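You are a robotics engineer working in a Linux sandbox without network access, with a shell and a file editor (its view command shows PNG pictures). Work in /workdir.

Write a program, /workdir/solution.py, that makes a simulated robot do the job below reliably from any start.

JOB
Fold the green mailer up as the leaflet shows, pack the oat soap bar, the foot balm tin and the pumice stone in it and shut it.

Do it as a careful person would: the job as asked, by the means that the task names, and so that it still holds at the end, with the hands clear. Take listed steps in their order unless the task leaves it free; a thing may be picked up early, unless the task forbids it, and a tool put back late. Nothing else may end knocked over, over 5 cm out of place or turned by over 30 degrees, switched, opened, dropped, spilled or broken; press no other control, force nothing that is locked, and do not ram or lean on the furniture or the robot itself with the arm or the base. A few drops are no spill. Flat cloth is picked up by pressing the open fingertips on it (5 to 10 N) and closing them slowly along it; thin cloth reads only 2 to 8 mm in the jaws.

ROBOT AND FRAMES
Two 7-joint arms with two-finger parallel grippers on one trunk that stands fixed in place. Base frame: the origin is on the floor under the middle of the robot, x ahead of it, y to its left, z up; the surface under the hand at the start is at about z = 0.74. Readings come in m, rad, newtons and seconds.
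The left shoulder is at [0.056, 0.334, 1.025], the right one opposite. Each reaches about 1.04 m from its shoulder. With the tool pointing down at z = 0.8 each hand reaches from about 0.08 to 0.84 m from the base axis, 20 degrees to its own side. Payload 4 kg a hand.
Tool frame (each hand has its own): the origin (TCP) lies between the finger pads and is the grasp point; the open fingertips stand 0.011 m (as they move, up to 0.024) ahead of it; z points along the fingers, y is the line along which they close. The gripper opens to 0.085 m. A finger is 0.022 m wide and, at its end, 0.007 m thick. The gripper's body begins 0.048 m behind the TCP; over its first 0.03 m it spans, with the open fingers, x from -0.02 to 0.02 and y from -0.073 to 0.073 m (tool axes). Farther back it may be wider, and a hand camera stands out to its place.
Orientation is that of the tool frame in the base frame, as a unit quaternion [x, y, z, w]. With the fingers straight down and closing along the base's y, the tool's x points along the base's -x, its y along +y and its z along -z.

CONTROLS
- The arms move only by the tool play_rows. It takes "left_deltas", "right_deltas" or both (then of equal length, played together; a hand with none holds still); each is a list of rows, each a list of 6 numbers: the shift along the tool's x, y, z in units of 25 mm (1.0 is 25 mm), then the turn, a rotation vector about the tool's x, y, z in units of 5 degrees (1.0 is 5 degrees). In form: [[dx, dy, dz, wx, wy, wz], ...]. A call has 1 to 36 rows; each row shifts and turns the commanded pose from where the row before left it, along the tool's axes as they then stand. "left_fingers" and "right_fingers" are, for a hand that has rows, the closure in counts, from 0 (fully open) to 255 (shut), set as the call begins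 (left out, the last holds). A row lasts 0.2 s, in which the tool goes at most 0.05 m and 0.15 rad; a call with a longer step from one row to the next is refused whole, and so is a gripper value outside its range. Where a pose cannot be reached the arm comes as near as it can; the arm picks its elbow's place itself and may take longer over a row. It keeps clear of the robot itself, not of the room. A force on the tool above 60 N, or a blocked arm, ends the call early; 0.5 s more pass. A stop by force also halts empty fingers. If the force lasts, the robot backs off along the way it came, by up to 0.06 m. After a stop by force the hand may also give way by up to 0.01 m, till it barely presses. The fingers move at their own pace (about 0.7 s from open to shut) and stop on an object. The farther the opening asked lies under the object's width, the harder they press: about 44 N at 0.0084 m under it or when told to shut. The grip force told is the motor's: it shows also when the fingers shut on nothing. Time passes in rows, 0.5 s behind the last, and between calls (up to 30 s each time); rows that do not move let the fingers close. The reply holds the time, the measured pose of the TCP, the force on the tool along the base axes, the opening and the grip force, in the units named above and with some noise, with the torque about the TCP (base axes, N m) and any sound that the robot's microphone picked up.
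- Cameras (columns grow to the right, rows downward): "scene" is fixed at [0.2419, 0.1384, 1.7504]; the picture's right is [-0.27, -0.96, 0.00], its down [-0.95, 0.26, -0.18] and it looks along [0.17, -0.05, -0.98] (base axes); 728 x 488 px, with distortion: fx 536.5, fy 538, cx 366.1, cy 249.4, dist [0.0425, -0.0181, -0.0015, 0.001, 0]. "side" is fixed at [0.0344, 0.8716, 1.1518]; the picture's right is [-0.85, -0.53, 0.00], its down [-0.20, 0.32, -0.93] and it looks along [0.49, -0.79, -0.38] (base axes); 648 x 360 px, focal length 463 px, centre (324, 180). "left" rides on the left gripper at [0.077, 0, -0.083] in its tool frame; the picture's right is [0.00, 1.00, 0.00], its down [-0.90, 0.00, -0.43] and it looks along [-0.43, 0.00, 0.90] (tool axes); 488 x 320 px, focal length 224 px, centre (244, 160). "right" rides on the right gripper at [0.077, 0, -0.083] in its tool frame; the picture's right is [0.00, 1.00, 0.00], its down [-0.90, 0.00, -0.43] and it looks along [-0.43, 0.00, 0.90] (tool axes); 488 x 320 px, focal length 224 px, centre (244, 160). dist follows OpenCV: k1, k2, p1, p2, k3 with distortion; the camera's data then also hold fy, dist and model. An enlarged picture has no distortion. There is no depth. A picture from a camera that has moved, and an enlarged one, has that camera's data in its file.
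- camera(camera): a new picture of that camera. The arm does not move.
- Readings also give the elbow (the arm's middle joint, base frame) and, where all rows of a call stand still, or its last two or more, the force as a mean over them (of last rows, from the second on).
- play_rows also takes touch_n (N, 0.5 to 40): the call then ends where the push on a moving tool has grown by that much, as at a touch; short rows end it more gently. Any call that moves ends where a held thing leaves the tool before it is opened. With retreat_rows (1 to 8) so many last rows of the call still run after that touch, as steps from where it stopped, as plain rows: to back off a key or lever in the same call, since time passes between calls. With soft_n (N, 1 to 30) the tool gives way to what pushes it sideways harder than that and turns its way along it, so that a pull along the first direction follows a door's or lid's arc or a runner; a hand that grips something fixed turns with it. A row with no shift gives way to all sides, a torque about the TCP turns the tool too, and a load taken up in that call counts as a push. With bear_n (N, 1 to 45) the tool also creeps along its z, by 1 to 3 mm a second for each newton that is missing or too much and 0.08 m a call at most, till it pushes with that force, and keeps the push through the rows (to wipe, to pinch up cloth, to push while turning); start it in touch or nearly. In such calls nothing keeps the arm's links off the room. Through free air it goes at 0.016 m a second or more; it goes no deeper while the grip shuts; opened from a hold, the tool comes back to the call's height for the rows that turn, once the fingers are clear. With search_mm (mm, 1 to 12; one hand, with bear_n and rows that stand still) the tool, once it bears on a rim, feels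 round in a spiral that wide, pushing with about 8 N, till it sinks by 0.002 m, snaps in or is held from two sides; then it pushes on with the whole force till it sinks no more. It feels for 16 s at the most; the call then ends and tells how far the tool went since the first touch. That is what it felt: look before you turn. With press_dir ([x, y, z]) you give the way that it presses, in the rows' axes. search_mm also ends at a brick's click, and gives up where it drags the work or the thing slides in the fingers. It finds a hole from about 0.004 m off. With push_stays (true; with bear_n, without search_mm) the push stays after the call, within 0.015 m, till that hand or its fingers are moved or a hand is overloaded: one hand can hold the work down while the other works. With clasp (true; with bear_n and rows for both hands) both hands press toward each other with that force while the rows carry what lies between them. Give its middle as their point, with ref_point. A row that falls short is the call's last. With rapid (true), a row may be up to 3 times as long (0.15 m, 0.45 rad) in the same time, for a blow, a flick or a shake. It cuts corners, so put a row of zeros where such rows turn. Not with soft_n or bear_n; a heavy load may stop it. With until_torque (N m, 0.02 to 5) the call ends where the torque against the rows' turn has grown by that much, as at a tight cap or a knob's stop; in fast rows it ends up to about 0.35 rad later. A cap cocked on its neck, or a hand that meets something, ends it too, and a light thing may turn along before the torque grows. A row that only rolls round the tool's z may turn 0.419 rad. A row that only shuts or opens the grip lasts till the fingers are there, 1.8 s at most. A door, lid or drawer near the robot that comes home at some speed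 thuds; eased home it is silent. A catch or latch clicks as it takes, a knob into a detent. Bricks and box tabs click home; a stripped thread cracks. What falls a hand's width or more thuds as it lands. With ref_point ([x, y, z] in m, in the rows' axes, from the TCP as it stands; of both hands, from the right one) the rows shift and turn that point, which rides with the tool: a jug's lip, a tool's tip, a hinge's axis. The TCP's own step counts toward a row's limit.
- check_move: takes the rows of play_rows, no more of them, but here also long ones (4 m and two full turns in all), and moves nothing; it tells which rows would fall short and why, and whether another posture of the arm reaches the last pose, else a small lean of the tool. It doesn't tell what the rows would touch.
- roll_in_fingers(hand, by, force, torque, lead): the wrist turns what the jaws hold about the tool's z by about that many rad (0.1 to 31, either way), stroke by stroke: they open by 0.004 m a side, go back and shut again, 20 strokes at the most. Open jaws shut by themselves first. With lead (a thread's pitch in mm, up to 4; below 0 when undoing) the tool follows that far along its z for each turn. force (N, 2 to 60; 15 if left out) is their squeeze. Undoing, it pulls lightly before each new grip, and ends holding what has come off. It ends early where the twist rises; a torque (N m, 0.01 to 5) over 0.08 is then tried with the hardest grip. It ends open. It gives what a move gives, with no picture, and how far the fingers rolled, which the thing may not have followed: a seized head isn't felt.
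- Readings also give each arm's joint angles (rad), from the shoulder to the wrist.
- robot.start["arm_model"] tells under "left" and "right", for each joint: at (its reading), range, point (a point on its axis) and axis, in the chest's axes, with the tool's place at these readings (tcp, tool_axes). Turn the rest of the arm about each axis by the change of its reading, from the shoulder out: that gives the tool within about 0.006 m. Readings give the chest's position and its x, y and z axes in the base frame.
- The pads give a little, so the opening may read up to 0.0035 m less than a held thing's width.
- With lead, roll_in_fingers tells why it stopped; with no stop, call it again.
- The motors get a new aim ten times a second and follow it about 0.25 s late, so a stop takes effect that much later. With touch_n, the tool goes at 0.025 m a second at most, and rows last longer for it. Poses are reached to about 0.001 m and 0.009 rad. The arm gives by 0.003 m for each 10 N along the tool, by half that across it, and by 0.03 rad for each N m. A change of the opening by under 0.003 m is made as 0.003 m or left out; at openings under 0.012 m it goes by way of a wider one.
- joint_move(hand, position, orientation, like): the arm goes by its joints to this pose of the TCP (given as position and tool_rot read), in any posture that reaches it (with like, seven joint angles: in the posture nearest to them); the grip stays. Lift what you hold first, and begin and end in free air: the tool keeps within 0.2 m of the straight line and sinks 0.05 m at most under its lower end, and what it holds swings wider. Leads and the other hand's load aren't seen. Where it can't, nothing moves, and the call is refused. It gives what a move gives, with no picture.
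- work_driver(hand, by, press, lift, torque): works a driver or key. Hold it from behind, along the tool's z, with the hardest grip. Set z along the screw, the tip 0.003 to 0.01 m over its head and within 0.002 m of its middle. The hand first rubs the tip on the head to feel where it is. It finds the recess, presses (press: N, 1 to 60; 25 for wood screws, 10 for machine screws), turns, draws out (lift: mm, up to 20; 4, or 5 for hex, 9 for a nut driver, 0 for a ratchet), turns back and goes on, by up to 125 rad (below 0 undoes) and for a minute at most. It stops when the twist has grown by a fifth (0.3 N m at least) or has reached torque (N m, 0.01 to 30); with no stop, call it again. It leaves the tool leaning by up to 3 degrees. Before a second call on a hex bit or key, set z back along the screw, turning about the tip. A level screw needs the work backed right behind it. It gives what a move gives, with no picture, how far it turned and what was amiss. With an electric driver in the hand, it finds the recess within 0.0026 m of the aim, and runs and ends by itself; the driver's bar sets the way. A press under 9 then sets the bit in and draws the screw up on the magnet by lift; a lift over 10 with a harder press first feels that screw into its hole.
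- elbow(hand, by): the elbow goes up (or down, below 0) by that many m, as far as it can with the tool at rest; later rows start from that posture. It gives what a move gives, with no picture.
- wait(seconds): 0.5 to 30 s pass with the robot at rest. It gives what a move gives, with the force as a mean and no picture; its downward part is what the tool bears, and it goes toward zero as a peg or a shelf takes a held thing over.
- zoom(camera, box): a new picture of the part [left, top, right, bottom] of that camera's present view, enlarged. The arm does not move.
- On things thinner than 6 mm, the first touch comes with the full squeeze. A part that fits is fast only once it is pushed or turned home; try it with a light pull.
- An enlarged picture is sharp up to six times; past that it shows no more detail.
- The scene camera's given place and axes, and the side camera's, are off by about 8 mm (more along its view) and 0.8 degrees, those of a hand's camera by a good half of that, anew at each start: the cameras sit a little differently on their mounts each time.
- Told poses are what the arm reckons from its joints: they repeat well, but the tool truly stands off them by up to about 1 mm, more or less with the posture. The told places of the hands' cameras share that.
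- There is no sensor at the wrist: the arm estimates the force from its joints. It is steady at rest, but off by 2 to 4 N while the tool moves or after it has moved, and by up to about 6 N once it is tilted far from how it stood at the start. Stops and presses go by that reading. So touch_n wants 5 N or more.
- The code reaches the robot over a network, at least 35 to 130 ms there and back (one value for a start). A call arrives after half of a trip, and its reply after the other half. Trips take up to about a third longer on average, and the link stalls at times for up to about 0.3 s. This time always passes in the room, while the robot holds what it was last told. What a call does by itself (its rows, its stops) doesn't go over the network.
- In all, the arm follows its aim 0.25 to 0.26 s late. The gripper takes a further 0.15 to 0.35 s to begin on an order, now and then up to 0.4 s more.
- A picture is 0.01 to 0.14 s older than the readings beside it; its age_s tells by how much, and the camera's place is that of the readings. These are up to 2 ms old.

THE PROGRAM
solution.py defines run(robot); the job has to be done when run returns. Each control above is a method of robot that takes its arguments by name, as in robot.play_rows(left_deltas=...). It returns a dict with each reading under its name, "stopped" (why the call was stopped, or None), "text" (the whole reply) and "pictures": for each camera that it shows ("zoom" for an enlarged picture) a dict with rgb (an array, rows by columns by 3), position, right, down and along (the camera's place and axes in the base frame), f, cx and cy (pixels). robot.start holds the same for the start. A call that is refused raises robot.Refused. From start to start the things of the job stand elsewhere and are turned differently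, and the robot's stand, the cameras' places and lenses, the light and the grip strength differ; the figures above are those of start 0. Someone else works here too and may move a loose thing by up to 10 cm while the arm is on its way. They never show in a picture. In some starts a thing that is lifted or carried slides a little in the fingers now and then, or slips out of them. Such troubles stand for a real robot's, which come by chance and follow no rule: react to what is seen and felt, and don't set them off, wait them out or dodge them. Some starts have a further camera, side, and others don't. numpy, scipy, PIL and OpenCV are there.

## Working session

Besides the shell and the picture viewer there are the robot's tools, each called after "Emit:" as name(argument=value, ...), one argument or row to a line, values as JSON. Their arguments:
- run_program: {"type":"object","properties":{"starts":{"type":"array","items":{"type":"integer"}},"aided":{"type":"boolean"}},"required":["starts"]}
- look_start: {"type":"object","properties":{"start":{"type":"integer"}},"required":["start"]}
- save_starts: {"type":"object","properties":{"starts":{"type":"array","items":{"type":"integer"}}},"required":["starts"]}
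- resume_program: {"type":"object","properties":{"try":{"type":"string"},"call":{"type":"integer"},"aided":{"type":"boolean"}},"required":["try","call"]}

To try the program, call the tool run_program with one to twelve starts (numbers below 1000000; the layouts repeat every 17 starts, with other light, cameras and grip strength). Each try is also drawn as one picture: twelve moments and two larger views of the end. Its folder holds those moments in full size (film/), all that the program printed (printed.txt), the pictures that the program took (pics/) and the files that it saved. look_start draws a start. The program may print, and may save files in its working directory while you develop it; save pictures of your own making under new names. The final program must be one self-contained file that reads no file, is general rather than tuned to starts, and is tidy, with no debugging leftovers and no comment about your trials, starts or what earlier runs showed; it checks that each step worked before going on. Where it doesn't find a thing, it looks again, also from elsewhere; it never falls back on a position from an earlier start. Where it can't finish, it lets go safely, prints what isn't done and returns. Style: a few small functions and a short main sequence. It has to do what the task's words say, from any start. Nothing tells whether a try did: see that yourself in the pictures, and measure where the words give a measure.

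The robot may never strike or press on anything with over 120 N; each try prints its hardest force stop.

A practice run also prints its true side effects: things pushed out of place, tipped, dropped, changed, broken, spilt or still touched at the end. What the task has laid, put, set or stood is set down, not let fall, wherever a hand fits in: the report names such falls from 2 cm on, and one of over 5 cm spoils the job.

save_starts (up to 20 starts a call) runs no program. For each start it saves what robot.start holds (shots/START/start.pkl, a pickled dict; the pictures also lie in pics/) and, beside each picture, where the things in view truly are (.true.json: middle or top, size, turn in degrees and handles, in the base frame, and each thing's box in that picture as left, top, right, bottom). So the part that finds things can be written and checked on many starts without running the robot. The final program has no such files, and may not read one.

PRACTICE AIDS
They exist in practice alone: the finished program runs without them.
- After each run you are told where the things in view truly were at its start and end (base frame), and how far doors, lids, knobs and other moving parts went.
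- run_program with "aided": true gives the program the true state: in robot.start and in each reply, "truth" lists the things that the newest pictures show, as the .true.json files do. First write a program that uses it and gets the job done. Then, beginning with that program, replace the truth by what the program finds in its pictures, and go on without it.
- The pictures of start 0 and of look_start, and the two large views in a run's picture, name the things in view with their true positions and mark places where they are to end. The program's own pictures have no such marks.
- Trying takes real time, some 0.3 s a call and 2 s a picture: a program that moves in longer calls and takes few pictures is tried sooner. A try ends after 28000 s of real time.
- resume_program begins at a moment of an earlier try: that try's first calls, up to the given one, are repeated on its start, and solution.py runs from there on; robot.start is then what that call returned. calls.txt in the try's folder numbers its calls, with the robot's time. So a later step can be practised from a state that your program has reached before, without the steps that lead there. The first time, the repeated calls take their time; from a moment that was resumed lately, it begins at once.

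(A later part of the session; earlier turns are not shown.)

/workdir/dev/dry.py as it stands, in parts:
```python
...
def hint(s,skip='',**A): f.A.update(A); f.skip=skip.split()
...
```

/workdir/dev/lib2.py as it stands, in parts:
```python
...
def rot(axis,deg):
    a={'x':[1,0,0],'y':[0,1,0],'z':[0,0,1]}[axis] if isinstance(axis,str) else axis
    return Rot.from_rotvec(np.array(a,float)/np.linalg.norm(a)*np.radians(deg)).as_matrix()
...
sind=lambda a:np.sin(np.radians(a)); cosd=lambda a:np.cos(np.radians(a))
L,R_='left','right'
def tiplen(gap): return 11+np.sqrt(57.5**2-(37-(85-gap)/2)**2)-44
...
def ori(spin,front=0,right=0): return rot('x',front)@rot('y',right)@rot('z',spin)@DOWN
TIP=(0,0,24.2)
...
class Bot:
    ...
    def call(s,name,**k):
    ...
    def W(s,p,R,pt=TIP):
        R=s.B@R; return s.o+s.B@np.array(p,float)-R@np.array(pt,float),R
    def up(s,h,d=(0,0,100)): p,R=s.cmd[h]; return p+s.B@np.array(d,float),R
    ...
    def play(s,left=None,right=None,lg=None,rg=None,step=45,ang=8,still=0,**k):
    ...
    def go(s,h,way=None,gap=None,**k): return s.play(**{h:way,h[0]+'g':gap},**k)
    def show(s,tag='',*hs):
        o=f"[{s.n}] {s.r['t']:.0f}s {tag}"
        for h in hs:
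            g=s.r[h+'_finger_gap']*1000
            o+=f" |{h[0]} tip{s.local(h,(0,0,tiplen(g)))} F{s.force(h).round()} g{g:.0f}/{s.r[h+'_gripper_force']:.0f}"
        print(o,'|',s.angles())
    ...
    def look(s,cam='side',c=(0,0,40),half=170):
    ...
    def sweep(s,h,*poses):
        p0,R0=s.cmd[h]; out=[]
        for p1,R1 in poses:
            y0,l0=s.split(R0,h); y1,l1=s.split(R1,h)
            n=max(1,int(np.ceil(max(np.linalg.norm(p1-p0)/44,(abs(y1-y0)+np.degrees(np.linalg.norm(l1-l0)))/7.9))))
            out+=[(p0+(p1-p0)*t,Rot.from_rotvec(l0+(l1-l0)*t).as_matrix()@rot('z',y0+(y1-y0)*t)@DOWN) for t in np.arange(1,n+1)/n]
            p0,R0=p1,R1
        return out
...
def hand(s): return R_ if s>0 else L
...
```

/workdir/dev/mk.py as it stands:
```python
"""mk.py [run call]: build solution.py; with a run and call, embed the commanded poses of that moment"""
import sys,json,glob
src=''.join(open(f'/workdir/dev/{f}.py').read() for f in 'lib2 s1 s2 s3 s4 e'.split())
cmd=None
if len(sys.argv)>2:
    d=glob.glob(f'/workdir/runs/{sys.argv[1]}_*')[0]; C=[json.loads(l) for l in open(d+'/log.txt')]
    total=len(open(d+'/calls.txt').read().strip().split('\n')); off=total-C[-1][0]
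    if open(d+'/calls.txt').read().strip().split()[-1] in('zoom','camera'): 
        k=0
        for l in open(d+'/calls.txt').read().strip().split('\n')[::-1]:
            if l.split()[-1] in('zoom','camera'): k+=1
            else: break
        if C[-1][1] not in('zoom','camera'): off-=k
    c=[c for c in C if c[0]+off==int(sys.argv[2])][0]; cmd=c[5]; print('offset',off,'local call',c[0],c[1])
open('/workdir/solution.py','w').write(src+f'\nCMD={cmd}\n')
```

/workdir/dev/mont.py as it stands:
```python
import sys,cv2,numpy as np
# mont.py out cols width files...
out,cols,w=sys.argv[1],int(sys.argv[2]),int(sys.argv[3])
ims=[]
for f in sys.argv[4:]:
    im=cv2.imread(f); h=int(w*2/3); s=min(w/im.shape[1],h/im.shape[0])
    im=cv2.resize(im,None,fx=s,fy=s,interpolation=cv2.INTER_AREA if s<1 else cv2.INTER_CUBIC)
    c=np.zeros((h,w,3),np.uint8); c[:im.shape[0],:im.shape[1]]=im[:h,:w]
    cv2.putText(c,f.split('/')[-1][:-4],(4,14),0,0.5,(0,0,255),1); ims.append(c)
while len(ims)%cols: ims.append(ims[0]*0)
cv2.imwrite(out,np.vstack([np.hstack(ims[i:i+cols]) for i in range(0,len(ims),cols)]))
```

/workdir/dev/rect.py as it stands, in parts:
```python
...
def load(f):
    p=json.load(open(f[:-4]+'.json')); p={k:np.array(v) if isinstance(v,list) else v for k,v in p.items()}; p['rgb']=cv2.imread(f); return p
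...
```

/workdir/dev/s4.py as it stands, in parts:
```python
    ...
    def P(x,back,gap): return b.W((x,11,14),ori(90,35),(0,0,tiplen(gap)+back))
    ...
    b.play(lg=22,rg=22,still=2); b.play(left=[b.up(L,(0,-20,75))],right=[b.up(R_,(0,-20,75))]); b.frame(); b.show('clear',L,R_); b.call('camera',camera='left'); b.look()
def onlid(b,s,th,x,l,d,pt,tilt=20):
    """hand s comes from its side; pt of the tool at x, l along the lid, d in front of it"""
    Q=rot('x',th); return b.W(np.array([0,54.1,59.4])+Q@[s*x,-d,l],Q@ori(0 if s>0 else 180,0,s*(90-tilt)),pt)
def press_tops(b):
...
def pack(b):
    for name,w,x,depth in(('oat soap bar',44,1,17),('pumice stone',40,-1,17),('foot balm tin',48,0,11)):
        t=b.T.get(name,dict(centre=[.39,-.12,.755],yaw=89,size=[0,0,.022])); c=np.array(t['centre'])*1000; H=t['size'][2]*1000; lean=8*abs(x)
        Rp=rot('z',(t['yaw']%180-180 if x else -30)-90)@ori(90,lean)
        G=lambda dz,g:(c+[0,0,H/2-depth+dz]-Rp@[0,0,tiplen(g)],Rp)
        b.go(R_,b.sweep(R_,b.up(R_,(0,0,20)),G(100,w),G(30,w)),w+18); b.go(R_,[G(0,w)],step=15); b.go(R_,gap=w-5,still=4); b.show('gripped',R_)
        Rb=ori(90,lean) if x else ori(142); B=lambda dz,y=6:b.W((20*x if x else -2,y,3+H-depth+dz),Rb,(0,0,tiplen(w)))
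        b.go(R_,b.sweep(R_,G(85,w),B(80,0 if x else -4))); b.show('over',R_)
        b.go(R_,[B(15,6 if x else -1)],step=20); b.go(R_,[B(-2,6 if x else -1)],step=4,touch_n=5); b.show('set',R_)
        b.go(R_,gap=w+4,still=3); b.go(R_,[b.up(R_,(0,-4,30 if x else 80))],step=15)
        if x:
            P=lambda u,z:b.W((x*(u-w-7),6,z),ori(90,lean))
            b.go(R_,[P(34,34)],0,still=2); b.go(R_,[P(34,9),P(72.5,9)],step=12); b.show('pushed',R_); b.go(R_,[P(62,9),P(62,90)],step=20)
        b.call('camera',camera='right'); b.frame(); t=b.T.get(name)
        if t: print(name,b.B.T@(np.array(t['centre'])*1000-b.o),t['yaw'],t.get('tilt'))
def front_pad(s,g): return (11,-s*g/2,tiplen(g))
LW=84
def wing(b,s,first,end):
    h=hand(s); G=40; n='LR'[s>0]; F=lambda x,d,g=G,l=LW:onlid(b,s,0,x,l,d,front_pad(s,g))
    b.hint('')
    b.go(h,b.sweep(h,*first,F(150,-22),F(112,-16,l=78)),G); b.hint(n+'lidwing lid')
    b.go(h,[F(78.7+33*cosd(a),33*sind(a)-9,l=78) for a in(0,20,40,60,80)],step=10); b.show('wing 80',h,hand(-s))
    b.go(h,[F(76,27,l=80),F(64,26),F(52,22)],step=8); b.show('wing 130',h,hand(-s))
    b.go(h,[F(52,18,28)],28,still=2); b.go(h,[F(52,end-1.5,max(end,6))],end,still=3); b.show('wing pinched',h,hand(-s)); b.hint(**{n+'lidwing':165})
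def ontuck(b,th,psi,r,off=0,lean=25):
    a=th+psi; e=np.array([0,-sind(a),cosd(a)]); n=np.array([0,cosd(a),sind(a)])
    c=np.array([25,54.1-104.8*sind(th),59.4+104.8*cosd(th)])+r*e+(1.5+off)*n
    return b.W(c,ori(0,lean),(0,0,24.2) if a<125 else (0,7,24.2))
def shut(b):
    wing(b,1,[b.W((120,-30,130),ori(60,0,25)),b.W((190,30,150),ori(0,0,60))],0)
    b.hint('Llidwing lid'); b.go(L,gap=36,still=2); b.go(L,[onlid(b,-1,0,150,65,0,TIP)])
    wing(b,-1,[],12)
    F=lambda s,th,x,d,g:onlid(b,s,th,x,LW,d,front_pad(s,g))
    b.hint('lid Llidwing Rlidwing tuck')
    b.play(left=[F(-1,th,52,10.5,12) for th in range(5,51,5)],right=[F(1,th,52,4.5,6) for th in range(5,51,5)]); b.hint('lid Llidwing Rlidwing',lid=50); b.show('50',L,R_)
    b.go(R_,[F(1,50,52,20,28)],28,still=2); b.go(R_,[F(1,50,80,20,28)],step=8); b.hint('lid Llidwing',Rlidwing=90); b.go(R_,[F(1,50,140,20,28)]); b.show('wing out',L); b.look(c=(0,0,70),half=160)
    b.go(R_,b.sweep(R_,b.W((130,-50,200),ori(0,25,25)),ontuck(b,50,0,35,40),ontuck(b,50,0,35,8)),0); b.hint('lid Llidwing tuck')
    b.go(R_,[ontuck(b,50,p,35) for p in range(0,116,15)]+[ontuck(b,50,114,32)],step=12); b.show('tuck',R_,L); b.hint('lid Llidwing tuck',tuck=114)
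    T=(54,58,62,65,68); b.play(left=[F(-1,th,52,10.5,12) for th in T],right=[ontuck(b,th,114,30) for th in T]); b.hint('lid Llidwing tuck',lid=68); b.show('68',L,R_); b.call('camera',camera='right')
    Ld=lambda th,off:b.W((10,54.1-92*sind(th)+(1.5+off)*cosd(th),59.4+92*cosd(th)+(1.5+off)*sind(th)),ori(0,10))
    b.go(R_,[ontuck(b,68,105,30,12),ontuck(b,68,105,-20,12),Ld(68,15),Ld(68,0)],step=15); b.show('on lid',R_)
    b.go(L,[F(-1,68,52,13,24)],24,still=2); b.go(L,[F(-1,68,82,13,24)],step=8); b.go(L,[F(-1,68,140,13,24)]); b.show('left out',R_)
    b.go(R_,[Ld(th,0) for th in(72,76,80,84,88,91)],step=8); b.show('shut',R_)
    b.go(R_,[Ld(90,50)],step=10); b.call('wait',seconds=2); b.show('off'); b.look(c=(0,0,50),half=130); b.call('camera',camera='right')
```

View /workdir/dev/a.png

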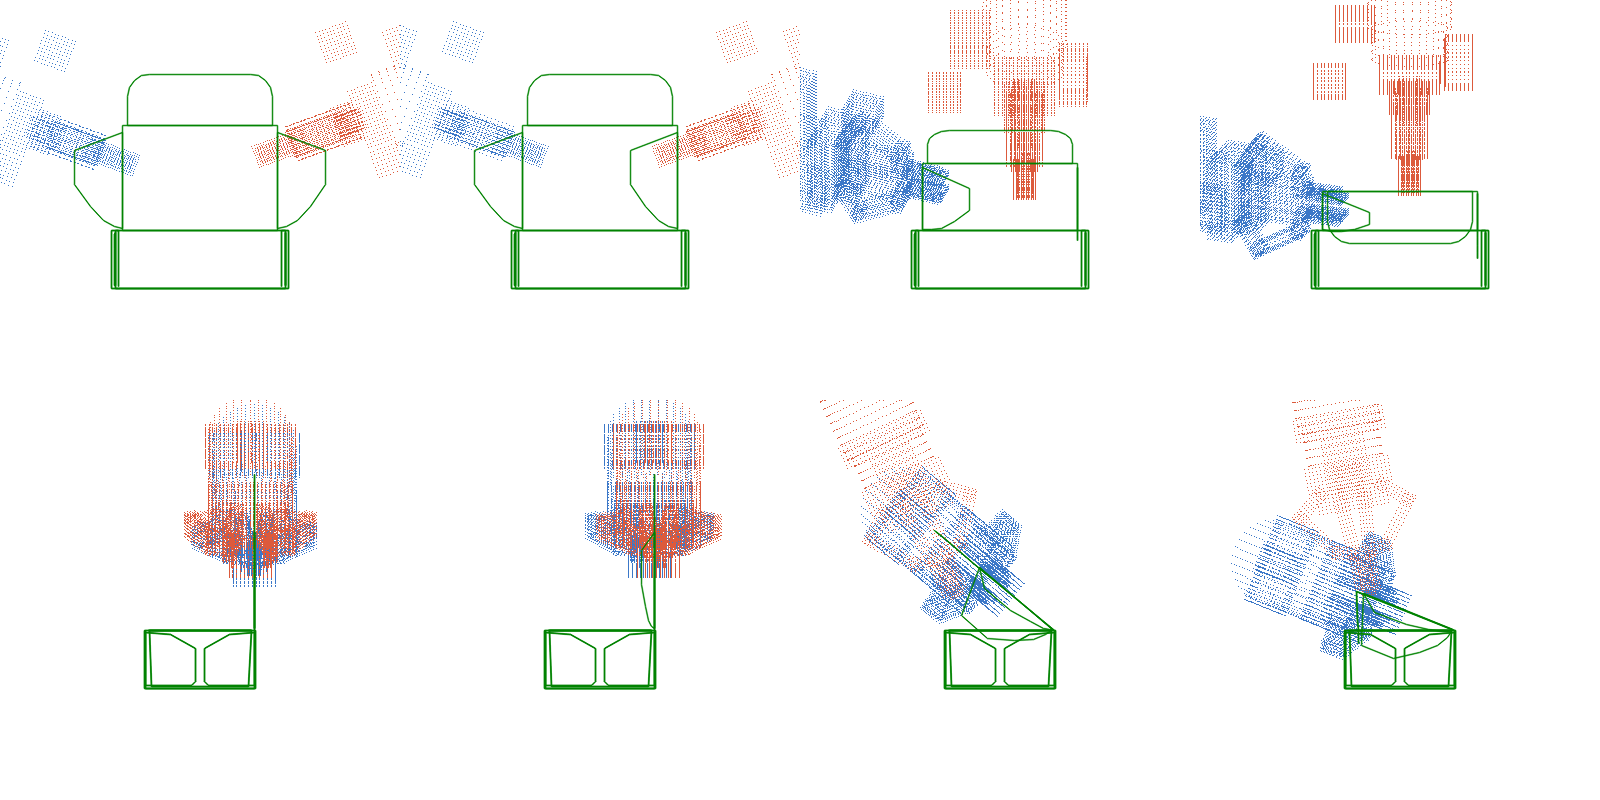

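```bash
cd /workdir && python3 - <<'E'
s=open('dev/s4.py').read()
s=s.replace("lean=8*abs(x)","lean=14*abs(x)").replace("('foot balm tin',48,0,11)","('foot balm tin',48,0,10)").replace("if x else -30)","if x else -90)")
s=s.replace("Rb=ori(90,lean) if x else ori(142); B=lambda dz,y=6:","Rb=ori(90,lean) if x else ori(0); B=lambda dz,y=3:").replace("B(80,0 if x else -4)","B(80,-3 if x else -12)").replace("6 if x else -1)","3 if x else -14)")
s=s.replace("b.W((x*(u-w-7),6,z)","b.W((x*(u-w-7),3,z)").replace("P(72.5,9)","P(71.5,9)").replace("B(-2,3","B(-2 if x else 3,3")
s=s.replace("F(64,26),F(52,22)","F(66,25),F(57,19)").replace("F(52,18,28)],28","F(57,16,24)],24").replace("F(52,end","F(57,end").replace(",52,10.5,12)",",57,10.5,12)").replace(",52,4.5,6)",",57,4.5,6)").replace("F(1,50,52,20,28)],28","F(1,50,57,16,24)],24").replace("80,20,28)","82,16,24)").replace("140,20,28)","140,16,24)").replace("F(-1,68,52,13,24)","F(-1,68,57,13,24)")
open('dev/s4.py','w').write(s)
E
python3 dev/mk.py 026 114; python3 dev/dry.py 100 2>&1 | grep -v '^\[' | tail -30; python3 - <<'E'
import pickle,numpy as np
np.set_printoptions(precision=2,suppress=True,linewidth=200)
Q=pickle.load(open('/workdir/dev/q.pkl','rb'))
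for h in Q:
    q=np.array(Q[h]); d=np.abs(np.diff(q[:,:7],axis=0)).max(1)
    print(h)
    for n in np.unique(q[:,-1]):
        m=np.nonzero(q[:,-1]==n)[0]
        if n>=129 and d[m-1].max()>.08: print(int(n),q[m[-1],:8],'maxstep %.2f'%d[m-1].max())
E
```

```text
offset 101 local call 13 play_rows
  call 106/4 rows: R.knuck-/RWt 3@0, R.knuck-/RiW 3@0
  call 125/10 rows: R.knuck+/tuck -1@9
  call 126/4 rows: R.knuck+/lid -1@1, R.knuck+/tuck -1@0
  call 127/3 rows: R.knuck+/lid -1@0, R.link-/fW -1@2, R.knuck-/fW 1@2
  call 128/4 rows: R.fing-/fW 0@0, R.link-/fW -0@0, R.knuck+/lid -1@0
  call 129/6 rows: R.fing-/fW -1@0, R.knuck+/lid -1@0, R.knuck+/tuck 1@3
  call 130/27 rows: R.knuck+/tuck 4@0, R.fing-/Rlidwing 2@26
  call 137/2 rows: L.fing+/Llidwing 2@1
  call 146/16 rows: R.pad-/tuck 2@15, R.fing-/tuck -1@15
  call 148/5 rows: R.pad-/fW 2@4
  call 150/3 rows: L.fing+/LoW 3@0, L.fing+/LWt 2@0, L.fing+/LiW 2@0
  call 151/4 rows: L.fing+/LoW 1@1, L.fing+/LWt 0@2, L.fing+/LiW 1@1
  call 153/6 rows: R.fing-/fW 2@5
left min [-1.62, 1.76, -1.85, 1.23, 0.59, 1.12, 1.29, 0.73] 
   max [-1.13, 2.35, -1.69, 1.99, 1.03, 1.53, 2.39, 0.95] j6 min at 142.0 j6 max at 137.0 j4 max at 148.0
right min [-0.56, 0.29, -1.5, 0.77, -0.32, -0.99, 0.03, 1.0] 
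   max [1.62, 1.65, 0.73, 2.35, 1.26, 1.46, 1.61, 1.43] j6 min at 144.0 j6 max at 122.0 j4 max at 146.0
left
136 [-1.23  1.79 -1.72  1.39  0.61  1.49  1.43  0.94] maxstep 0.12
137 [-1.13  1.78 -1.72  1.35  0.61  1.42  1.41  0.94] maxstep 0.15
142 [-1.5   2.16 -1.77  1.97  0.97  1.13  1.92  0.8 ] maxstep 0.08
right
130 [-0.41  1.63 -1.46  1.68  0.8   0.38  0.9   1.01] maxstep 0.15
142 [ 0.05  1.23 -0.66  2.15  0.71 -0.98  1.48  1.17] maxstep 0.14
145 [-0.16  1.23 -0.6   2.26  0.92 -0.98  1.46  1.17] maxstep 0.08
146 [ 1.59  0.8   0.72  1.33 -0.14  0.94  0.55  1.31] maxstep 0.39
149 [ 1.31  0.92  0.53  1.11 -0.31  1.1   0.71  1.28] maxstep 0.12
```

```bash
cd /workdir && python3 - <<'E'
s=open('dev/s4.py').read()
a=s.index('def ontuck'); z=s.index('def shut')
s=s[:a]+'''SIDE=ori(0,15,52)
def touching(R,n):
    """the corner of the shut fingertips that meets a face with the outward normal n"""
    m=R.T@n; return np.array([-11*np.clip(4*m[0],-1,1),-7*np.clip(4*m[1],-1,1),24.2])
def ontuck(b,th,psi,r,off=0):
    a=th+psi; e=np.array([0,-sind(a),cosd(a)]); n=np.array([0,cosd(a),sind(a)])
    c=np.array([42,54.1-104.8*sind(th),59.4+104.8*cosd(th)])+r*e+(1.5+off)*n
    return b.W(c,SIDE,touching(SIDE,n))
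'''+s[z:]
s=s.replace("b.W((130,-50,200),ori(0,25,25))","b.W((120,-40,180),SIDE)").replace("(1.5+off)*sind(th)),ori(0,10))","(1.5+off)*sind(th)),SIDE,(-11,0,24.2))").replace("ontuck(b,th,114,30) for","ontuck(b,th,114,26) for").replace("ontuck(b,50,114,32)","ontuck(b,50,114,28)").replace("105,30,12","105,26,12")
open('dev/s4.py','w').write(s)
open('dev/jp.py','w').write('''import pickle,sys,numpy as np
np.set_printoptions(precision=2,suppress=True,linewidth=200)
Q=pickle.load(open('/workdir/dev/q.pkl','rb'))
for h in Q:
    q=np.array(Q[h]); d=np.abs(np.diff(q[:,:7],axis=0)).max(1)
    print(h)
    for n in np.unique(q[:,-1]):
        m=np.nonzero(q[:,-1]==n)[0]
        if n>=int(sys.argv[1]) and d[m-1].max()>.08: print(int(n),q[m[-1],:8],'maxstep %.2f'%d[m-1].max())
''')
E
python3 dev/mk.py 026 114; python3 dev/dry.py 143 2>&1 | tail -30; python3 dev/jp.py 140
```

```text
offset 101 local call 13 play_rows
[145] 276s wing out
[147] 281s tuck
  call 148/5 rows: R.link+/Rlidwing -1@3, R.knuck+/Rlidwing -1@4
[148] 283s 68
  call 149/11 rows: R.link+/Rlidwing 3@0, R.knuck+/Rlidwing 3@0
[149] 286s on lid
  call 150/3 rows: L.fing+/LoW 3@0, L.fing+/LWt 2@0, L.fing+/LiW 2@0
  call 151/4 rows: L.fing+/LoW 1@1, L.fing+/LWt 0@2, L.fing+/LiW 1@1
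[152] 289s left out
  call 153/6 rows: R.fing-/fW 2@5
[153] 291s shut
[154] 293s off
left min [-1.62, 2.16, -1.85, 1.78, 0.89, 1.13, 1.92, 0.73] 
   max [-1.5, 2.35, -1.77, 1.99, 1.03, 1.38, 2.39, 0.8] j6 min at 143.0 j6 max at 154.0 j4 max at 148.0
right min [-0.16, 0.73, -1.0, 1.95, 0.31, -0.99, 0.69, 1.17] 
   max [0.37, 1.24, -0.6, 2.29, 0.92, -0.12, 1.48, 1.34] j6 min at 144.0 j6 max at 146.0 j4 max at 146.0
left
142 [-1.5   2.16 -1.77  1.97  0.97  1.13  1.92  0.8 ] maxstep 0.08
right
142 [ 0.05  1.23 -0.66  2.15  0.71 -0.98  1.48  1.17] maxstep 0.14
145 [-0.16  1.23 -0.6   2.26  0.92 -0.98  1.46  1.17] maxstep 0.08
146 [ 0.18  0.74 -0.79  2.04  0.36 -0.24  0.69  1.34] maxstep 0.14
```

```bash
cd /workdir && sed -i 's/SIDE=ori(0,15,52)/SIDE=ori(0,38,50)/; s/b.W((120,-40,180),SIDE)/b.W((125,-55,165),SIDE)/' dev/s4.py; python3 dev/mk.py 026 114; python3 dev/dry.py 146 2>&1 | tail -30; python3 dev/jp.py 146
```

```text
offset 101 local call 13 play_rows
  call 146/10 rows: R.fing-/tuck 3@9
[147] 281s tuck
  call 148/5 rows: R.pad-/fW 3@4
[148] 283s 68
[149] 286s on lid
  call 150/3 rows: L.fing+/LoW 3@0, L.fing+/LWt 2@0, L.fing+/LiW 2@0
  call 151/4 rows: L.fing+/LoW 1@1, L.fing+/LWt 0@2, L.fing+/LiW 1@1
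[152] 289s left out
  call 153/6 rows: R.fing-/fW -1@5
[153] 291s shut
[154] 293s off
left min [-1.62, 2.16, -1.85, 1.78, 0.89, 1.13, 1.92, 0.73] 
   max [-1.5, 2.35, -1.77, 1.99, 1.03, 1.38, 2.39, 0.8] j6 min at 146.0 j6 max at 153.0 j4 max at 148.0
right min [-0.11, 0.67, -0.74, 2.12, -0.17, -1.04, 1.31, 1.2] 
   max [0.52, 1.16, -0.6, 2.45, 0.77, -0.6, 1.46, 1.36] j6 min at 149.0 j6 max at 146.0 j4 max at 146.0
left
right
146 [ 0.41  0.72 -0.68  2.23 -0.15 -0.72  1.35  1.34] maxstep 0.15
```

```bash
cd /workdir && sed -i 's/SIDE=ori(0,38,50)/SIDE=ori(90,18,30)/; s/b.W((125,-55,165),SIDE)/b.W((135,-45,165),SIDE)/; s/SIDE,(-11,0,24.2))/SIDE,touching(SIDE,np.array([0,0,1])))/; s/c=np.array(\[42,/c=np.array([25,/' dev/s4.py; python3 dev/mk.py 026 114; python3 dev/dry.py 146 2>&1 | tail -30; python3 dev/jp.py 146
```

```text
offset 101 local call 13 play_rows
[147] 283s tuck
[148] 285s 68
[149] 288s on lid
  call 150/3 rows: L.fing+/LoW 3@0, L.fing+/LWt 2@0, L.fing+/LiW 2@0
  call 151/4 rows: L.fing+/LoW 1@1, L.fing+/LWt 0@2, L.fing+/LiW 1@1
[152] 291s left out
  call 153/6 rows: R.knuck-/Rlidwing 1@5
[153] 293s shut
[154] 295s off
left min [-1.62, 2.16, -1.85, 1.78, 0.89, 1.13, 1.92, 0.73] 
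   max [-1.5, 2.35, -1.77, 1.99, 1.03, 1.38, 2.39, 0.8] j6 min at 146.0 j6 max at 154.0 j4 max at 148.0
right min [-0.12, 0.44, -0.62, 1.69, 0.57, -0.96, 1.41, 1.2] 
   max [1.03, 1.15, 0.02, 2.33, 0.85, 0.4, 1.77, 1.41] j6 min at 146.0 j6 max at 146.0 j4 max at 146.0
left
right
146 [ 0.63  0.59 -0.49  1.76  0.72  0.3   1.63  1.38] maxstep 0.13
```

Emit:
resume_program(
  try="runs/026_start0",
  call=114,
  aided=true,
)

```text
start 0: the program ran to its end; ended at 319 s after 54 calls; force stops 0; side effects: gift mailer lid is still touched; gift mailer flap is still touched; gift mailer left dust is still touched; picture: runs/027_start0/film.png
truly, at the start (base frame, m): green mailer middle [0.405, 0.232, 0.741], turned -72.0 degrees; oat soap bar middle [0.469, -0.124, 0.755], turned 89.0 degrees; green mailer inside top [0.409, 0.233, 0.743], turned -72.0 degrees; foot balm tin middle [0.391, -0.122, 0.754], turned 89.0 degrees; pumice stone middle [0.313, -0.12, 0.755], turned 89.0 degrees; green mailer left lid wing middle [0.533, 0.376, 0.741], turned to 0.0 degrees (shut 90.0, open 0.0); green mailer left back ear middle [0.45, 0.361, 0.741], turned to 0.0 degrees (shut 90.0, open 0.0); green mailer lid middle [0.562, 0.282, 0.741], turned to -0.0 degrees (shut 90.0, open 0.0); gift tray middle [0.391, -0.122, 0.746], turned 89.0 degrees; green mailer back wall middle [0.485, 0.258, 0.741], turned to -0.0 degrees (shut 90.0, open 0.0); green mailer tuck flap middle [0.636, 0.306, 0.741], turned to -0.0 degrees (shut 90.0, open 0.0); green mailer left outer wall middle [0.37, 0.344, 0.741], turned to -0.0 degrees (shut 90.0, open 0.0); green mailer left wall top middle [0.36, 0.375, 0.741], turned to 0.0 degrees (shut 90.0, open 0.0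); green mailer right inner wall middle [0.461, 0.059, 0.741], turned to 0.0 degrees (shut 90.0, open 0.0); green mailer left inner wall middle [0.35, 0.405, 0.741], turned to 0.0 degrees (shut 90.0, open 0.0); green mailer right lid wing middle [0.592, 0.189, 0.741], turned to 0.0 degrees (shut 90.0, open 0.0)
truly, at the end (base frame, m): green mailer middle [0.451, 0.231, 0.747], turned -92.0 degrees; oat soap bar middle [0.447, 0.175, 0.758], turned 178.0 degrees; green mailer inside top [0.455, 0.231, 0.749], turned -92.0 degrees; foot balm tin middle [0.433, 0.234, 0.759], turned 85.0 degrees; pumice stone middle [0.453, 0.288, 0.762], turned 178.0 degrees; green mailer tuck flap middle [0.384, 0.228, 0.862], turned to 7.3 degrees (shut 90.0, open 0.0); green mailer left wall top middle [0.451, 0.313, 0.809], turned to 87.6 degrees (shut 90.0, open 0.0); green mailer left lid wing middle [0.453, 0.284, 0.828], turned to 162.8 degrees (shut 90.0, open 0.0); green mailer left front ear middle [0.422, 0.316, 0.778], turned to 89.5 degrees (shut 90.0, open 0.0); green mailer left inner wall middle [0.452, 0.311, 0.781], turned to 91.7 degrees (shut 90.0, open 0.0); green mailer left outer wall middle [0.452, 0.318, 0.78], turned to 89.5 degrees (shut 90.0, open 0.0); green mailer lid middle [0.454, 0.227, 0.831], turned to 60.0 degrees (shut 90.0, open 0.0); green mailer right lid wing middle [0.442, 0.156, 0.809], turned to 103.2 degrees (shut 90.0, open 0.0); green mailer front wall middle [0.395, 0.231, 0.774], turned to 89.4 degrees (shut 90.0, open 0.0); green mailer right wall top middle [0.446, 0.143, 0.802], turned to 87.3 degrees (shut 90.0, open 0.0); green mailer back wall middle [0.503, 0.228, 0.778], turned to 91.3 degrees (shut 90.0, open 0.0)
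truly, parts that move: green mailer left lid wing turns from 90 (shut) to 0 (open) degrees: 0 at the start, -1.4 to 162.8 on the way, 162.8 at the end; green mailer left back ear turns from 90 (shut) to 0 (open) degrees: 0 at the start, 0 to 0 on the way, 0 at the end; green mailer lid turns from 90 (shut) to 0 (open) degrees: -0 at the start, -0.6 to 60 on the way, 60 at the end; green mailer back wall turns from 90 (shut) to 0 (open) degrees: -0 at the start, -0 to 91.3 on the way, 91.3 at the end; green mailer tuck flap turns from 90 (shut) to 0 (open) degrees: -0 at the start, -1.5 to 7.3 on the way, 7.3 at the end; green mailer left outer wall turns from 90 (shut) to 0 (open) degrees: -0 at the start, -0 to 90.4 on the way, 89.5 at the end; green mailer left wall top turns from 90 (shut) to 0 (open) degrees: 0 at the start, 0 to 87.9 on the way, 87.6 at the end; green mailer right inner wall turns from 90 (shut) to 0 (open) degrees: 0 at the start, 0 to 98.6 on the way, 92 at the end
 ![0. 0. 2.] -88 LWt=88 LfE=90 LiW=92 LoW=90 RiW=92 RoW=90 bW=90 fW=89 tuck=1
pumice stone [-57.   2.  14.] -178.0 0
[28] 272s gripped |r tip[351.3 -62.   14.4] F[ 1.  1. -0.] g48/18 | ![0. 0. 2.] -88 LWt=88 LfE=90 LiW=92 LoW=90 bW=90 fW=89 tuck=1
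[29] 275s over |r tip[ -1.3 -13.2  92.7] F[ 1. -1. -1.] g48/18 | ![0. 1. 2.] -88 LWt=88 LfE=90 LiW=92 LoW=90 RWt=87 RiW=92 bW=90 fW=89 tuck=-1
[31] 278s set |r tip[ -1.  -14.3  16.8] F[ 2.  1. -1.] g48/18 | ![1. 1. 2.] -87 LWt=88 LfE=90 LiW=92 LoW=90 RWt=87 RiW=92 RoW=90 bW=90 fW=90
foot balm tin [ -2.5 -14.9  14. ] 90.0 0
[36] 290s wing 80 |r tip[ 89.7  50.3 126.4] F[1. 2. 2.] g40/0 |l tip[-68.2  54.  123.6] F[-3.  1. -3.] g3/39 | ![-4. -4.  2.] -90 LWt=88 LfE=90 LiW=92 Llidwing=2 LoW=90 RWt=87 RiW=92 Rlidwing=64 RoW=90 tuck=-2
[37] 292s wing 130 |r tip[ 61.9  54.4 132.1] F[2. 1. 3.] g40/0 |l tip[-68.3  54.9 123.6] F[-3.  3. -3.] g3/38 | ![-2. -1.  2.] -89 LWt=88 LfE=90 LiW=92 Llidwing=1 LoW=90 RWt=87 RiW=92 Rlidwing=132 RoW=90 tuck=-2
[39] 294s wing pinched |r tip[ 61.   56.9 132.4] F[-1. -1.  3.] g6/42 |l tip[-66.7  54.4 123.5] F[-1.  5. -2.] g3/38 | ![1. 1. 2.] -87 LWt=88 LfE=90 LiW=92 Llidwing=-1 LoW=90 RWt=87 RiW=92 Rlidwing=172 RoW=90 tuck=-1
[43] 301s wing 80 |l tip[-90.2  51.1 126.6] F[-0.  1. -4.] g40/0 |r tip[ 61.7  58.8 132.4] F[1. 2. 3.] g6/41 | ![0. 5. 2.] -89 LWt=88 LfE=90 LiW=92 Llidwing=76 LoW=90 RWt=87 RiW=92 Rlidwing=172 RoW=90 tuck=-1
[44] 303s wing 130 |l tip[-62.6  55.4 132.7] F[-1. -1. -4.] g40/1 |r tip[ 61.5  59.4 132.4] F[0. 3. 3.] g6/41 | ![-1.  6.  2.] -90 LWt=88 LfE=90 LiW=92 Llidwing=123 LoW=90 RWt=87 RiW=92 Rlidwing=172 RoW=90 tuck=-1
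[46] 306s wing pinched |l tip[-62.7  51.2 132.5] F[ 0.  4. -2.] g14/3 |r tip[ 61.1  57.  132.2] F[-1. -1.  3.] g6/41 | ![1. 2. 2.] -87 LWt=88 LfE=90 LiW=92 Llidwing=148 LoW=90 RWt=87 RiW=92 Rlidwing=172 RoW=90 tuck=-1
[47] 309s 50 |l tip[-63.1  -3.8 103. ] F[ 0.  4. -2.] g13/3 |r tip[ 61.1  -2.9 106.4] F[-2.  0.  6.] g5/41 | ![0. 1. 1.] -89 LWt=88 LfE=90 LiW=92 Llidwing=148 LoW=90 RWt=87 RfE=90 RiW=92 Rlidwing=172 RoW=90 lid=48
[50] 313s wing out |l tip[-63.2  -4.3 103.6] F[-1.  2. -0.] g13/3 | ![0. 1. 1.] -87 LWt=88 LfE=90 LiW=92 Llidwing=148 LoW=90 RWt=87 RfE=90 Rlidwing=103 RoW=90 lid=47 tuck=-1
   >54 stopped in row 5 (left hand): the held thing left the tool; the commanded pose is now the measured one
    left [-1.6  1.9 -1.5  2.   0.7  0.9  2.2] elbow [ 5. 73. 89.]
    right [ 0.7  0.6 -0.4  1.8  0.8  0.2  1.6] elbow [ 24. -17. 137.]
STOP stopped
```

```bash
cd /workdir && cut -c1-170 runs/027_start0/printed.txt | head -14; cat runs/027_start0/calls.txt | tail -36 | tr '\n' ';'; python3 dev/mont.py dev/a.png 2 800 $(ls runs/027_start0/pics/*.png | grep -v /000_ | tail -3) $(ls runs/027_start0/film/* | tail -1)
```

```text
[4] 225s gripped |r tip[358.1  18.3  10.8] F[1. 0. 1.] g43/16 | ![0. 0. 3.] -88 tilt1 LWt=88 LfE=90 LiW=92 LoW=90 bW=90 fW=89 lid=1 tuck=1
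[5] 229s over |r tip[21.6 -1.2 87.8] F[ 2.  1. -1.] g43/16 | ![0. 0. 3.] -88 tilt1 LWt=88 RWt=87 RfE=90 RiW=92 RoW=90 bW=90 fW=89 lid=1 tuck=1
   >7 stopped in row 5 (right hand): the force on the tool changed by as much as was asked; the commanded pose now lies on the row's line, as far along as the tool got
[7] 232s set |r tip[21.5  5.3  9.6] F[2. 1. 1.] g43/16 | ![0. 1. 2.] -88 LWt=88 LiW=92 RWt=87 RfE=90 RiW=92 RoW=90 bW=90 fW=89 tuck=1
[11] 239s pushed |r tip[21.5  2.9  9.3] F[0. 0. 1.] g0/34 | ![0. 1. 2.] -88 LWt=88 LiW=92 RWt=87 RfE=90 RiW=92 RoW=90 bW=90 fW=89 tuck=1
oat soap bar [56.1  3.  15. ] -178.0 0
[16] 249s gripped |r tip[ 347.3 -140.     9.2] F[ 3.  1. -0.] g40/21 | ![0. 0. 2.] -88 LWt=88 LfE=90 LiW=92 LoW=90 bW=90 fW=89 tuck=1
[17] 253s over |r tip[-18.6  -2.9  86.6] F[ 0.  1. -1.] g40/21 | ![0. 0. 2.] -88 LWt=88 LfE=90 LiW=92 LoW=90 RWt=87 RiW=92 bW=90 fW=89 tuck=1
[19] 256s set |r tip[-19.3   3.2   7.9] F[ 1. -0.  3.] g40/21 | ![0. 0. 1.] -88 LWt=88 LfE=90 LiW=92 LoW=90 RiW=92 RoW=90 bW=90 fW=89 tuck=1
[23] 262s pushed |r tip[-23.6   3.    8.3] F[0. 1. 0.] g0/35 | ![0. 0. 2.] -88 LWt=88 LfE=90 LiW=92 LoW=90 RiW=92 RoW=90 bW=90 fW=89 tuck=1
pumice stone [-57.   2.  14.] -178.0 0
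[28] 272s gripped |r tip[351.3 -62.   14.4] F[ 1.  1. -0.] g48/18 | ![0. 0. 2.] -88 LWt=88 LfE=90 LiW=92 LoW=90 bW=90 fW=89 tuck=1
[29] 275s over |r tip[ -1.3 -13.2  92.7] F[ 1. -1. -1.] g48/18 | ![0. 1. 2.] -88 LWt=88 LfE=90 LiW=92 LoW=90 RWt=87 RiW=92 bW=90 fW=89 tuck=-1
[31] 278s set |r tip[ -1.  -14.3  16.8] F[ 2.  1. -1.] g48/18 | ![1. 1. 2.] -87 LWt=88 LfE=90 LiW=92 LoW=90 RWt=87 RiW=92 RoW=90 bW=90 fW=90
133 256.2 s play_rows;134 258.0 s play_rows;135 259.2 s play_rows;136 260.5 s play_rows;137 262.5 s play_rows;138 264.3 s play_rows;139 264.5 s camera;140 268.5 s play_rows;141 269.6 s play_rows;142 272.0 s play_rows;143 274.9 s play_rows;144 276.5 s play_rows;145 277.7 s play_rows;146 279.4 s play_rows;147 281.2 s play_rows;148 281.4 s camera;149 287.6 s play_rows;150 290.0 s play_rows;151 291.9 s play_rows;152 293.1 s play_rows;153 294.5 s play_rows;154 296.1 s play_rows;155 297.2 s play_rows;156 298.7 s play_rows;157 301.1 s play_rows;158 303.0 s play_rows;159 304.2 s play_rows;160 306.4 s play_rows;161 309.1 s play_rows;162 310.3 s play_rows;163 311.8 s play_rows;164 312.8 s play_rows;165 313.0 s camera;166 313.1 s zoom;167 317.4 s play_rows;168 319.3 s play_rows;
```

View /workdir/dev/a.png

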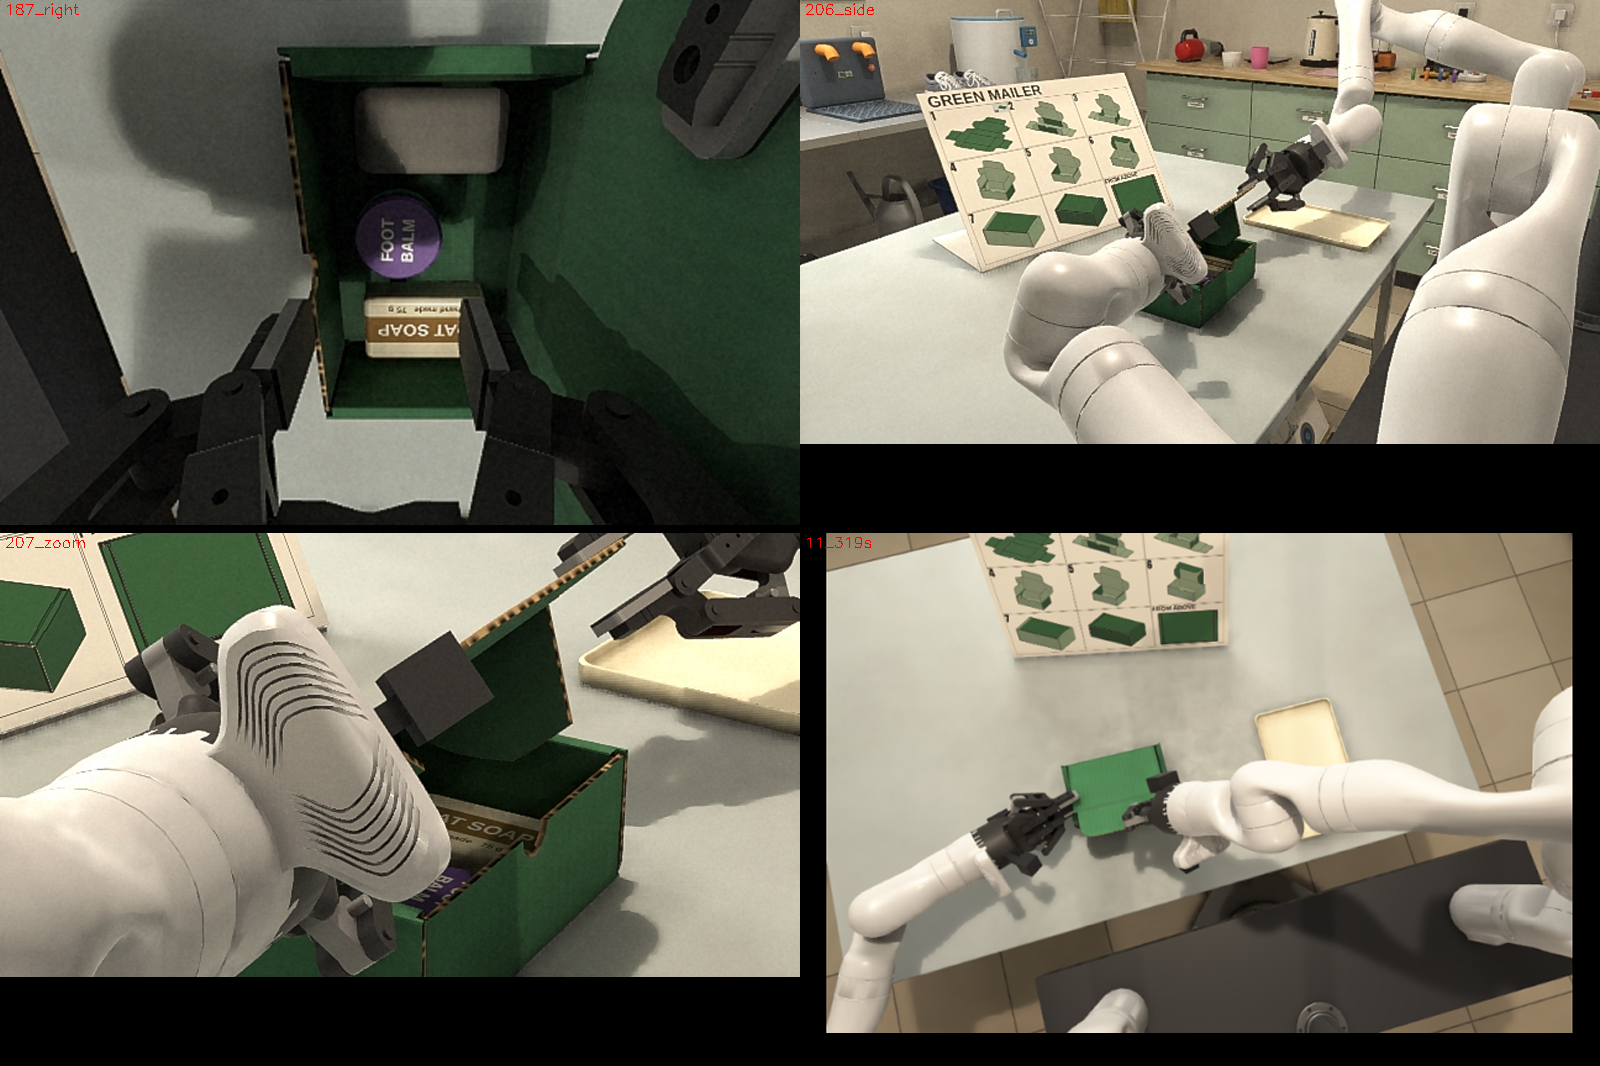

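```bash
cd /workdir && python3 - <<'E'
s=open('dev/s4.py').read()
s=s.replace("b.W((x*(u-w-7),3,z)","b.W((x*(u-w-12.5),3,z)").replace("P(71.5,9)","P(71,9)")
s=s.replace("def onlid(b,s,th,x,l,d,pt,tilt=20):","def onlid(b,s,th,x,l,d,pt,tilt=20,yaw=0):").replace("Q@ori(0 if s>0","Q@rot('z',s*yaw)@ori(0 if s>0")
s=s[:s.index('def front_pad')]+'''def front_pad(s,g): return (11,-s*g/2,tiplen(g))
def FP(b,s,x,d,g,l=87,th=0): return onlid(b,s,th,x,l,d,front_pad(s,g),12,12)
def wedge(b,s,th=0,out=0,g=16): return FP(b,s,66+out,14.2,g,th=th)
def wing(b,s,first):
    h=hand(s); G=36; n='LR'[s>0]; F=lambda x,d,g=G,l=87:FP(b,s,x,d,g,l)
    b.hint('')
    b.go(h,b.sweep(h,*first,F(150,-24),F(112,-18,l=78)),G); b.hint(n+'lidwing lid')
    b.go(h,[F(78.7+33*cosd(a),33*sind(a)-8,l=78) for a in(0,20,40,60,80)],step=10); b.show('wing 80',h,hand(-s))
    b.go(h,[F(76,26,l=80),F(66,22)],step=8); b.show('wing 120',h,hand(-s))
    b.go(h,[wedge(b,s)],16,still=3); b.show('wedge',h,hand(-s)); b.hint(n+'lidwing lid',**{n+'lidwing':135})
SIDE=ori(90,18,30)
def touching(R,n):
    """the corner of the shut fingertips that meets a face with the outward normal n"""
    m=R.T@n; return np.array([-11*np.clip(4*m[0],-1,1),-7*np.clip(4*m[1],-1,1),24.2])
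def ontuck(b,th,psi,r,off=0,R=SIDE,x=25):
    a=th+psi; e=np.array([0,-sind(a),cosd(a)]); n=np.array([0,cosd(a),sind(a)])
    c=np.array([x,54.1-104.8*sind(th),59.4+104.8*cosd(th)])+r*e+(1.5+off)*n
    return b.W(c,R,touching(R,n))
def bend_tuck(b):
    R=ori(0,20,55); T=lambda p,off=0,x=45:ontuck(b,0,p,38,off,R,x)
    b.hint(''); b.go(R_,b.sweep(R_,b.up(R_,(40,-20,40)),T(0,-20,130),T(0,30,120),T(0,22)),0); b.hint('tuck')
    b.go(R_,[T(p) for p in range(0,121,15)],step=12); b.show('tuck bent',R_,L); b.look(c=(0,30,130),half=130)
    b.go(R_,[T(90),T(65),T(60,10,130)],step=20); b.show('tuck free',L); b.hint('',tuck=58)
def grip_tuck(b):
    Q=rot('x',52); T=lambda x:b.W(np.array([x,54.1,164.2])+Q@[0,0,25+(x-35)*.2],Q@ori(0,0,78))
    b.go(R_,[FP(b,1,72,20,26)],26,still=1); b.go(R_,[FP(b,1,120,20,26)],step=15); b.show('wing free',L); b.hint('tuck',Rlidwing=78)
    b.go(R_,b.sweep(R_,T(120),T(35)),32,step=25); b.go(R_,gap=0,still=4); b.show('tuck held',R_,L)
    return T
def shut(b):
    bend_tuck(b); wing(b,1,[]); T=grip_tuck(b)
    b.hint('Llidwing lid'); b.go(L,gap=36,still=2); b.go(L,[onlid(b,-1,0,150,65,0,TIP)])
    wing(b,-1,[])
    b.hint('tuck'); b.go(R_,gap=26,still=2); b.go(R_,b.sweep(R_,T(120),FP(b,1,120,19,26),FP(b,1,95,19,26))); b.hint('Rlidwing lid')
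    b.go(R_,[FP(b,1,68,19,26)],step=8); b.go(R_,[wedge(b,1)],16,still=3); b.show('both',L,R_)
    b.hint('lid Llidwing Rlidwing tuck')
    b.play(left=[wedge(b,-1,th) for th in range(5,51,5)],right=[wedge(b,1,th) for th in range(5,51,5)]); b.hint('lid Llidwing Rlidwing',lid=50); b.show('50',L,R_)
    b.go(R_,[FP(b,1,68,17,24,th=50)],24,still=1); b.go(R_,[FP(b,1,84,17,24,th=50),FP(b,1,100,17,24,th=50),FP(b,1,140,17,24,th=50)],step=14); b.hint('lid Llidwing',Rlidwing=90); b.show('wing out',L)
    b.go(R_,b.sweep(R_,b.W((135,-65,160),SIDE),ontuck(b,50,45,38,25)),0); b.hint('lid Llidwing tuck')
    b.go(R_,[ontuck(b,50,p,r) for p,r in((55,38),(70,37),(85,35),(100,32),(114,28))],step=10); b.show('tuck',R_,L); b.hint('lid Llidwing tuck',tuck=114)
    T=(54,58,62,65,68); b.play(left=[wedge(b,-1,th) for th in T],right=[ontuck(b,th,114,26) for th in T]); b.hint('lid Llidwing tuck',lid=68); b.show('68',L,R_); b.call('camera',camera='right')
    Ld=lambda th,off:b.W((10,54.1-92*sind(th)+(1.5+off)*cosd(th),59.4+92*cosd(th)+(1.5+off)*sind(th)),SIDE,touching(SIDE,np.array([0,0,1])))
    b.go(R_,[ontuck(b,68,105,26,12),ontuck(b,68,105,-20,12),Ld(68,15),Ld(68,0)],step=15); b.show('on lid',R_)
    b.go(L,[FP(b,-1,68,14,24,th=68)],24,still=1); b.go(L,[FP(b,-1,x,14,24,th=68) for x in(84,100,140)],step=14); b.show('left out',R_)
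    b.go(R_,[Ld(th,0) for th in(72,76,80,84,88,91)],step=8); b.show('shut',R_)
    b.go(R_,[Ld(90,50)],step=10); b.call('wait',seconds=2); b.show('off'); b.look(c=(0,0,50),half=130); b.call('camera',camera='right')
'''
open('dev/s4.py','w').write(s)
E
python3 dev/mk.py 026 114; python3 dev/dry.py 130 2>&1 | tail -50; python3 dev/jp.py 130
```

```text
offset 101 local call 13 play_rows
[131] 254s tuck bent
[132] 256s tuck free
[134] 261s wing 80
[135] 262s wing 120
[136] 263s wedge
[138] 266s wing free
  call 139/12 rows: R.link-/Rlidwing 1@11, R.knuck-/Rlidwing -0@11
[140] 270s tuck held
[144] 277s wing 80
[145] 278s wing 120
[146] 280s wedge
  call 147/3 rows: R.link-/Rlidwing 2@0, R.knuck-/Rlidwing 1@0
[150] 286s both
[151] 289s 50
[153] 292s wing out
[155] 298s tuck
  call 156/5 rows: L.fing+/LWt 3@4, L.fing+/LiW 3@4
[156] 300s 68
[157] 302s on lid
  call 158/2 rows: L.fing+/LWt 3@0, L.fing+/LiW 3@0
  call 159/7 rows: L.fing+/LoW 2@0, L.fing+/LWt 2@0
[159] 305s left out
  call 160/6 rows: R.knuck-/Rlidwing 1@5
[160] 307s shut
[161] 309s off
left min [-1.43, 1.79, -1.94, 0.91, 0.51, 1.26, 1.31, 0.78] 
   max [-0.94, 2.21, -1.69, 1.86, 0.98, 1.83, 2.41, 0.94] j6 min at 130.0 j6 max at 143.0 j4 max at 156.0
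right min [-0.52, 0.73, -1.85, 0.9, 0.76, -0.86, -0.68, 0.87] 
   max [0.68, 1.97, -0.55, 2.2, 2.37, 1.43, 1.16, 1.34] j6 min at 148.0 j6 max at 130.0 j4 max at 154.0
left
142 [-1.23  1.79 -1.72  1.39  0.61  1.49  1.43  0.94] maxstep 0.12
143 [-0.95  1.83 -1.75  1.05  0.52  1.71  1.58  0.92] maxstep 0.14
right
130 [-0.11  0.99 -1.1   1.75  1.17  0.08  0.25  1.26] maxstep 0.18
132 [-0.23  0.77 -0.96  2.03  1.25 -0.18  0.09  1.33] maxstep 0.08
133 [-0.32  1.95 -1.83  1.4   0.86  0.87  1.15  0.88] maxstep 0.52
139 [-0.25  1.97 -1.74  1.95  2.37  0.47  0.46  0.87] maxstep 0.35
148 [-0.14  1.25 -0.73  1.56  2.13 -0.83 -0.67  1.16] maxstep 0.36
151 [-0.35  1.8  -1.47  1.97  2.13  0.3   0.58  0.94] maxstep 0.20
154 [ 0.27  0.97 -1.32  1.8   1.57  0.88  1.05  1.27] maxstep 0.16
```

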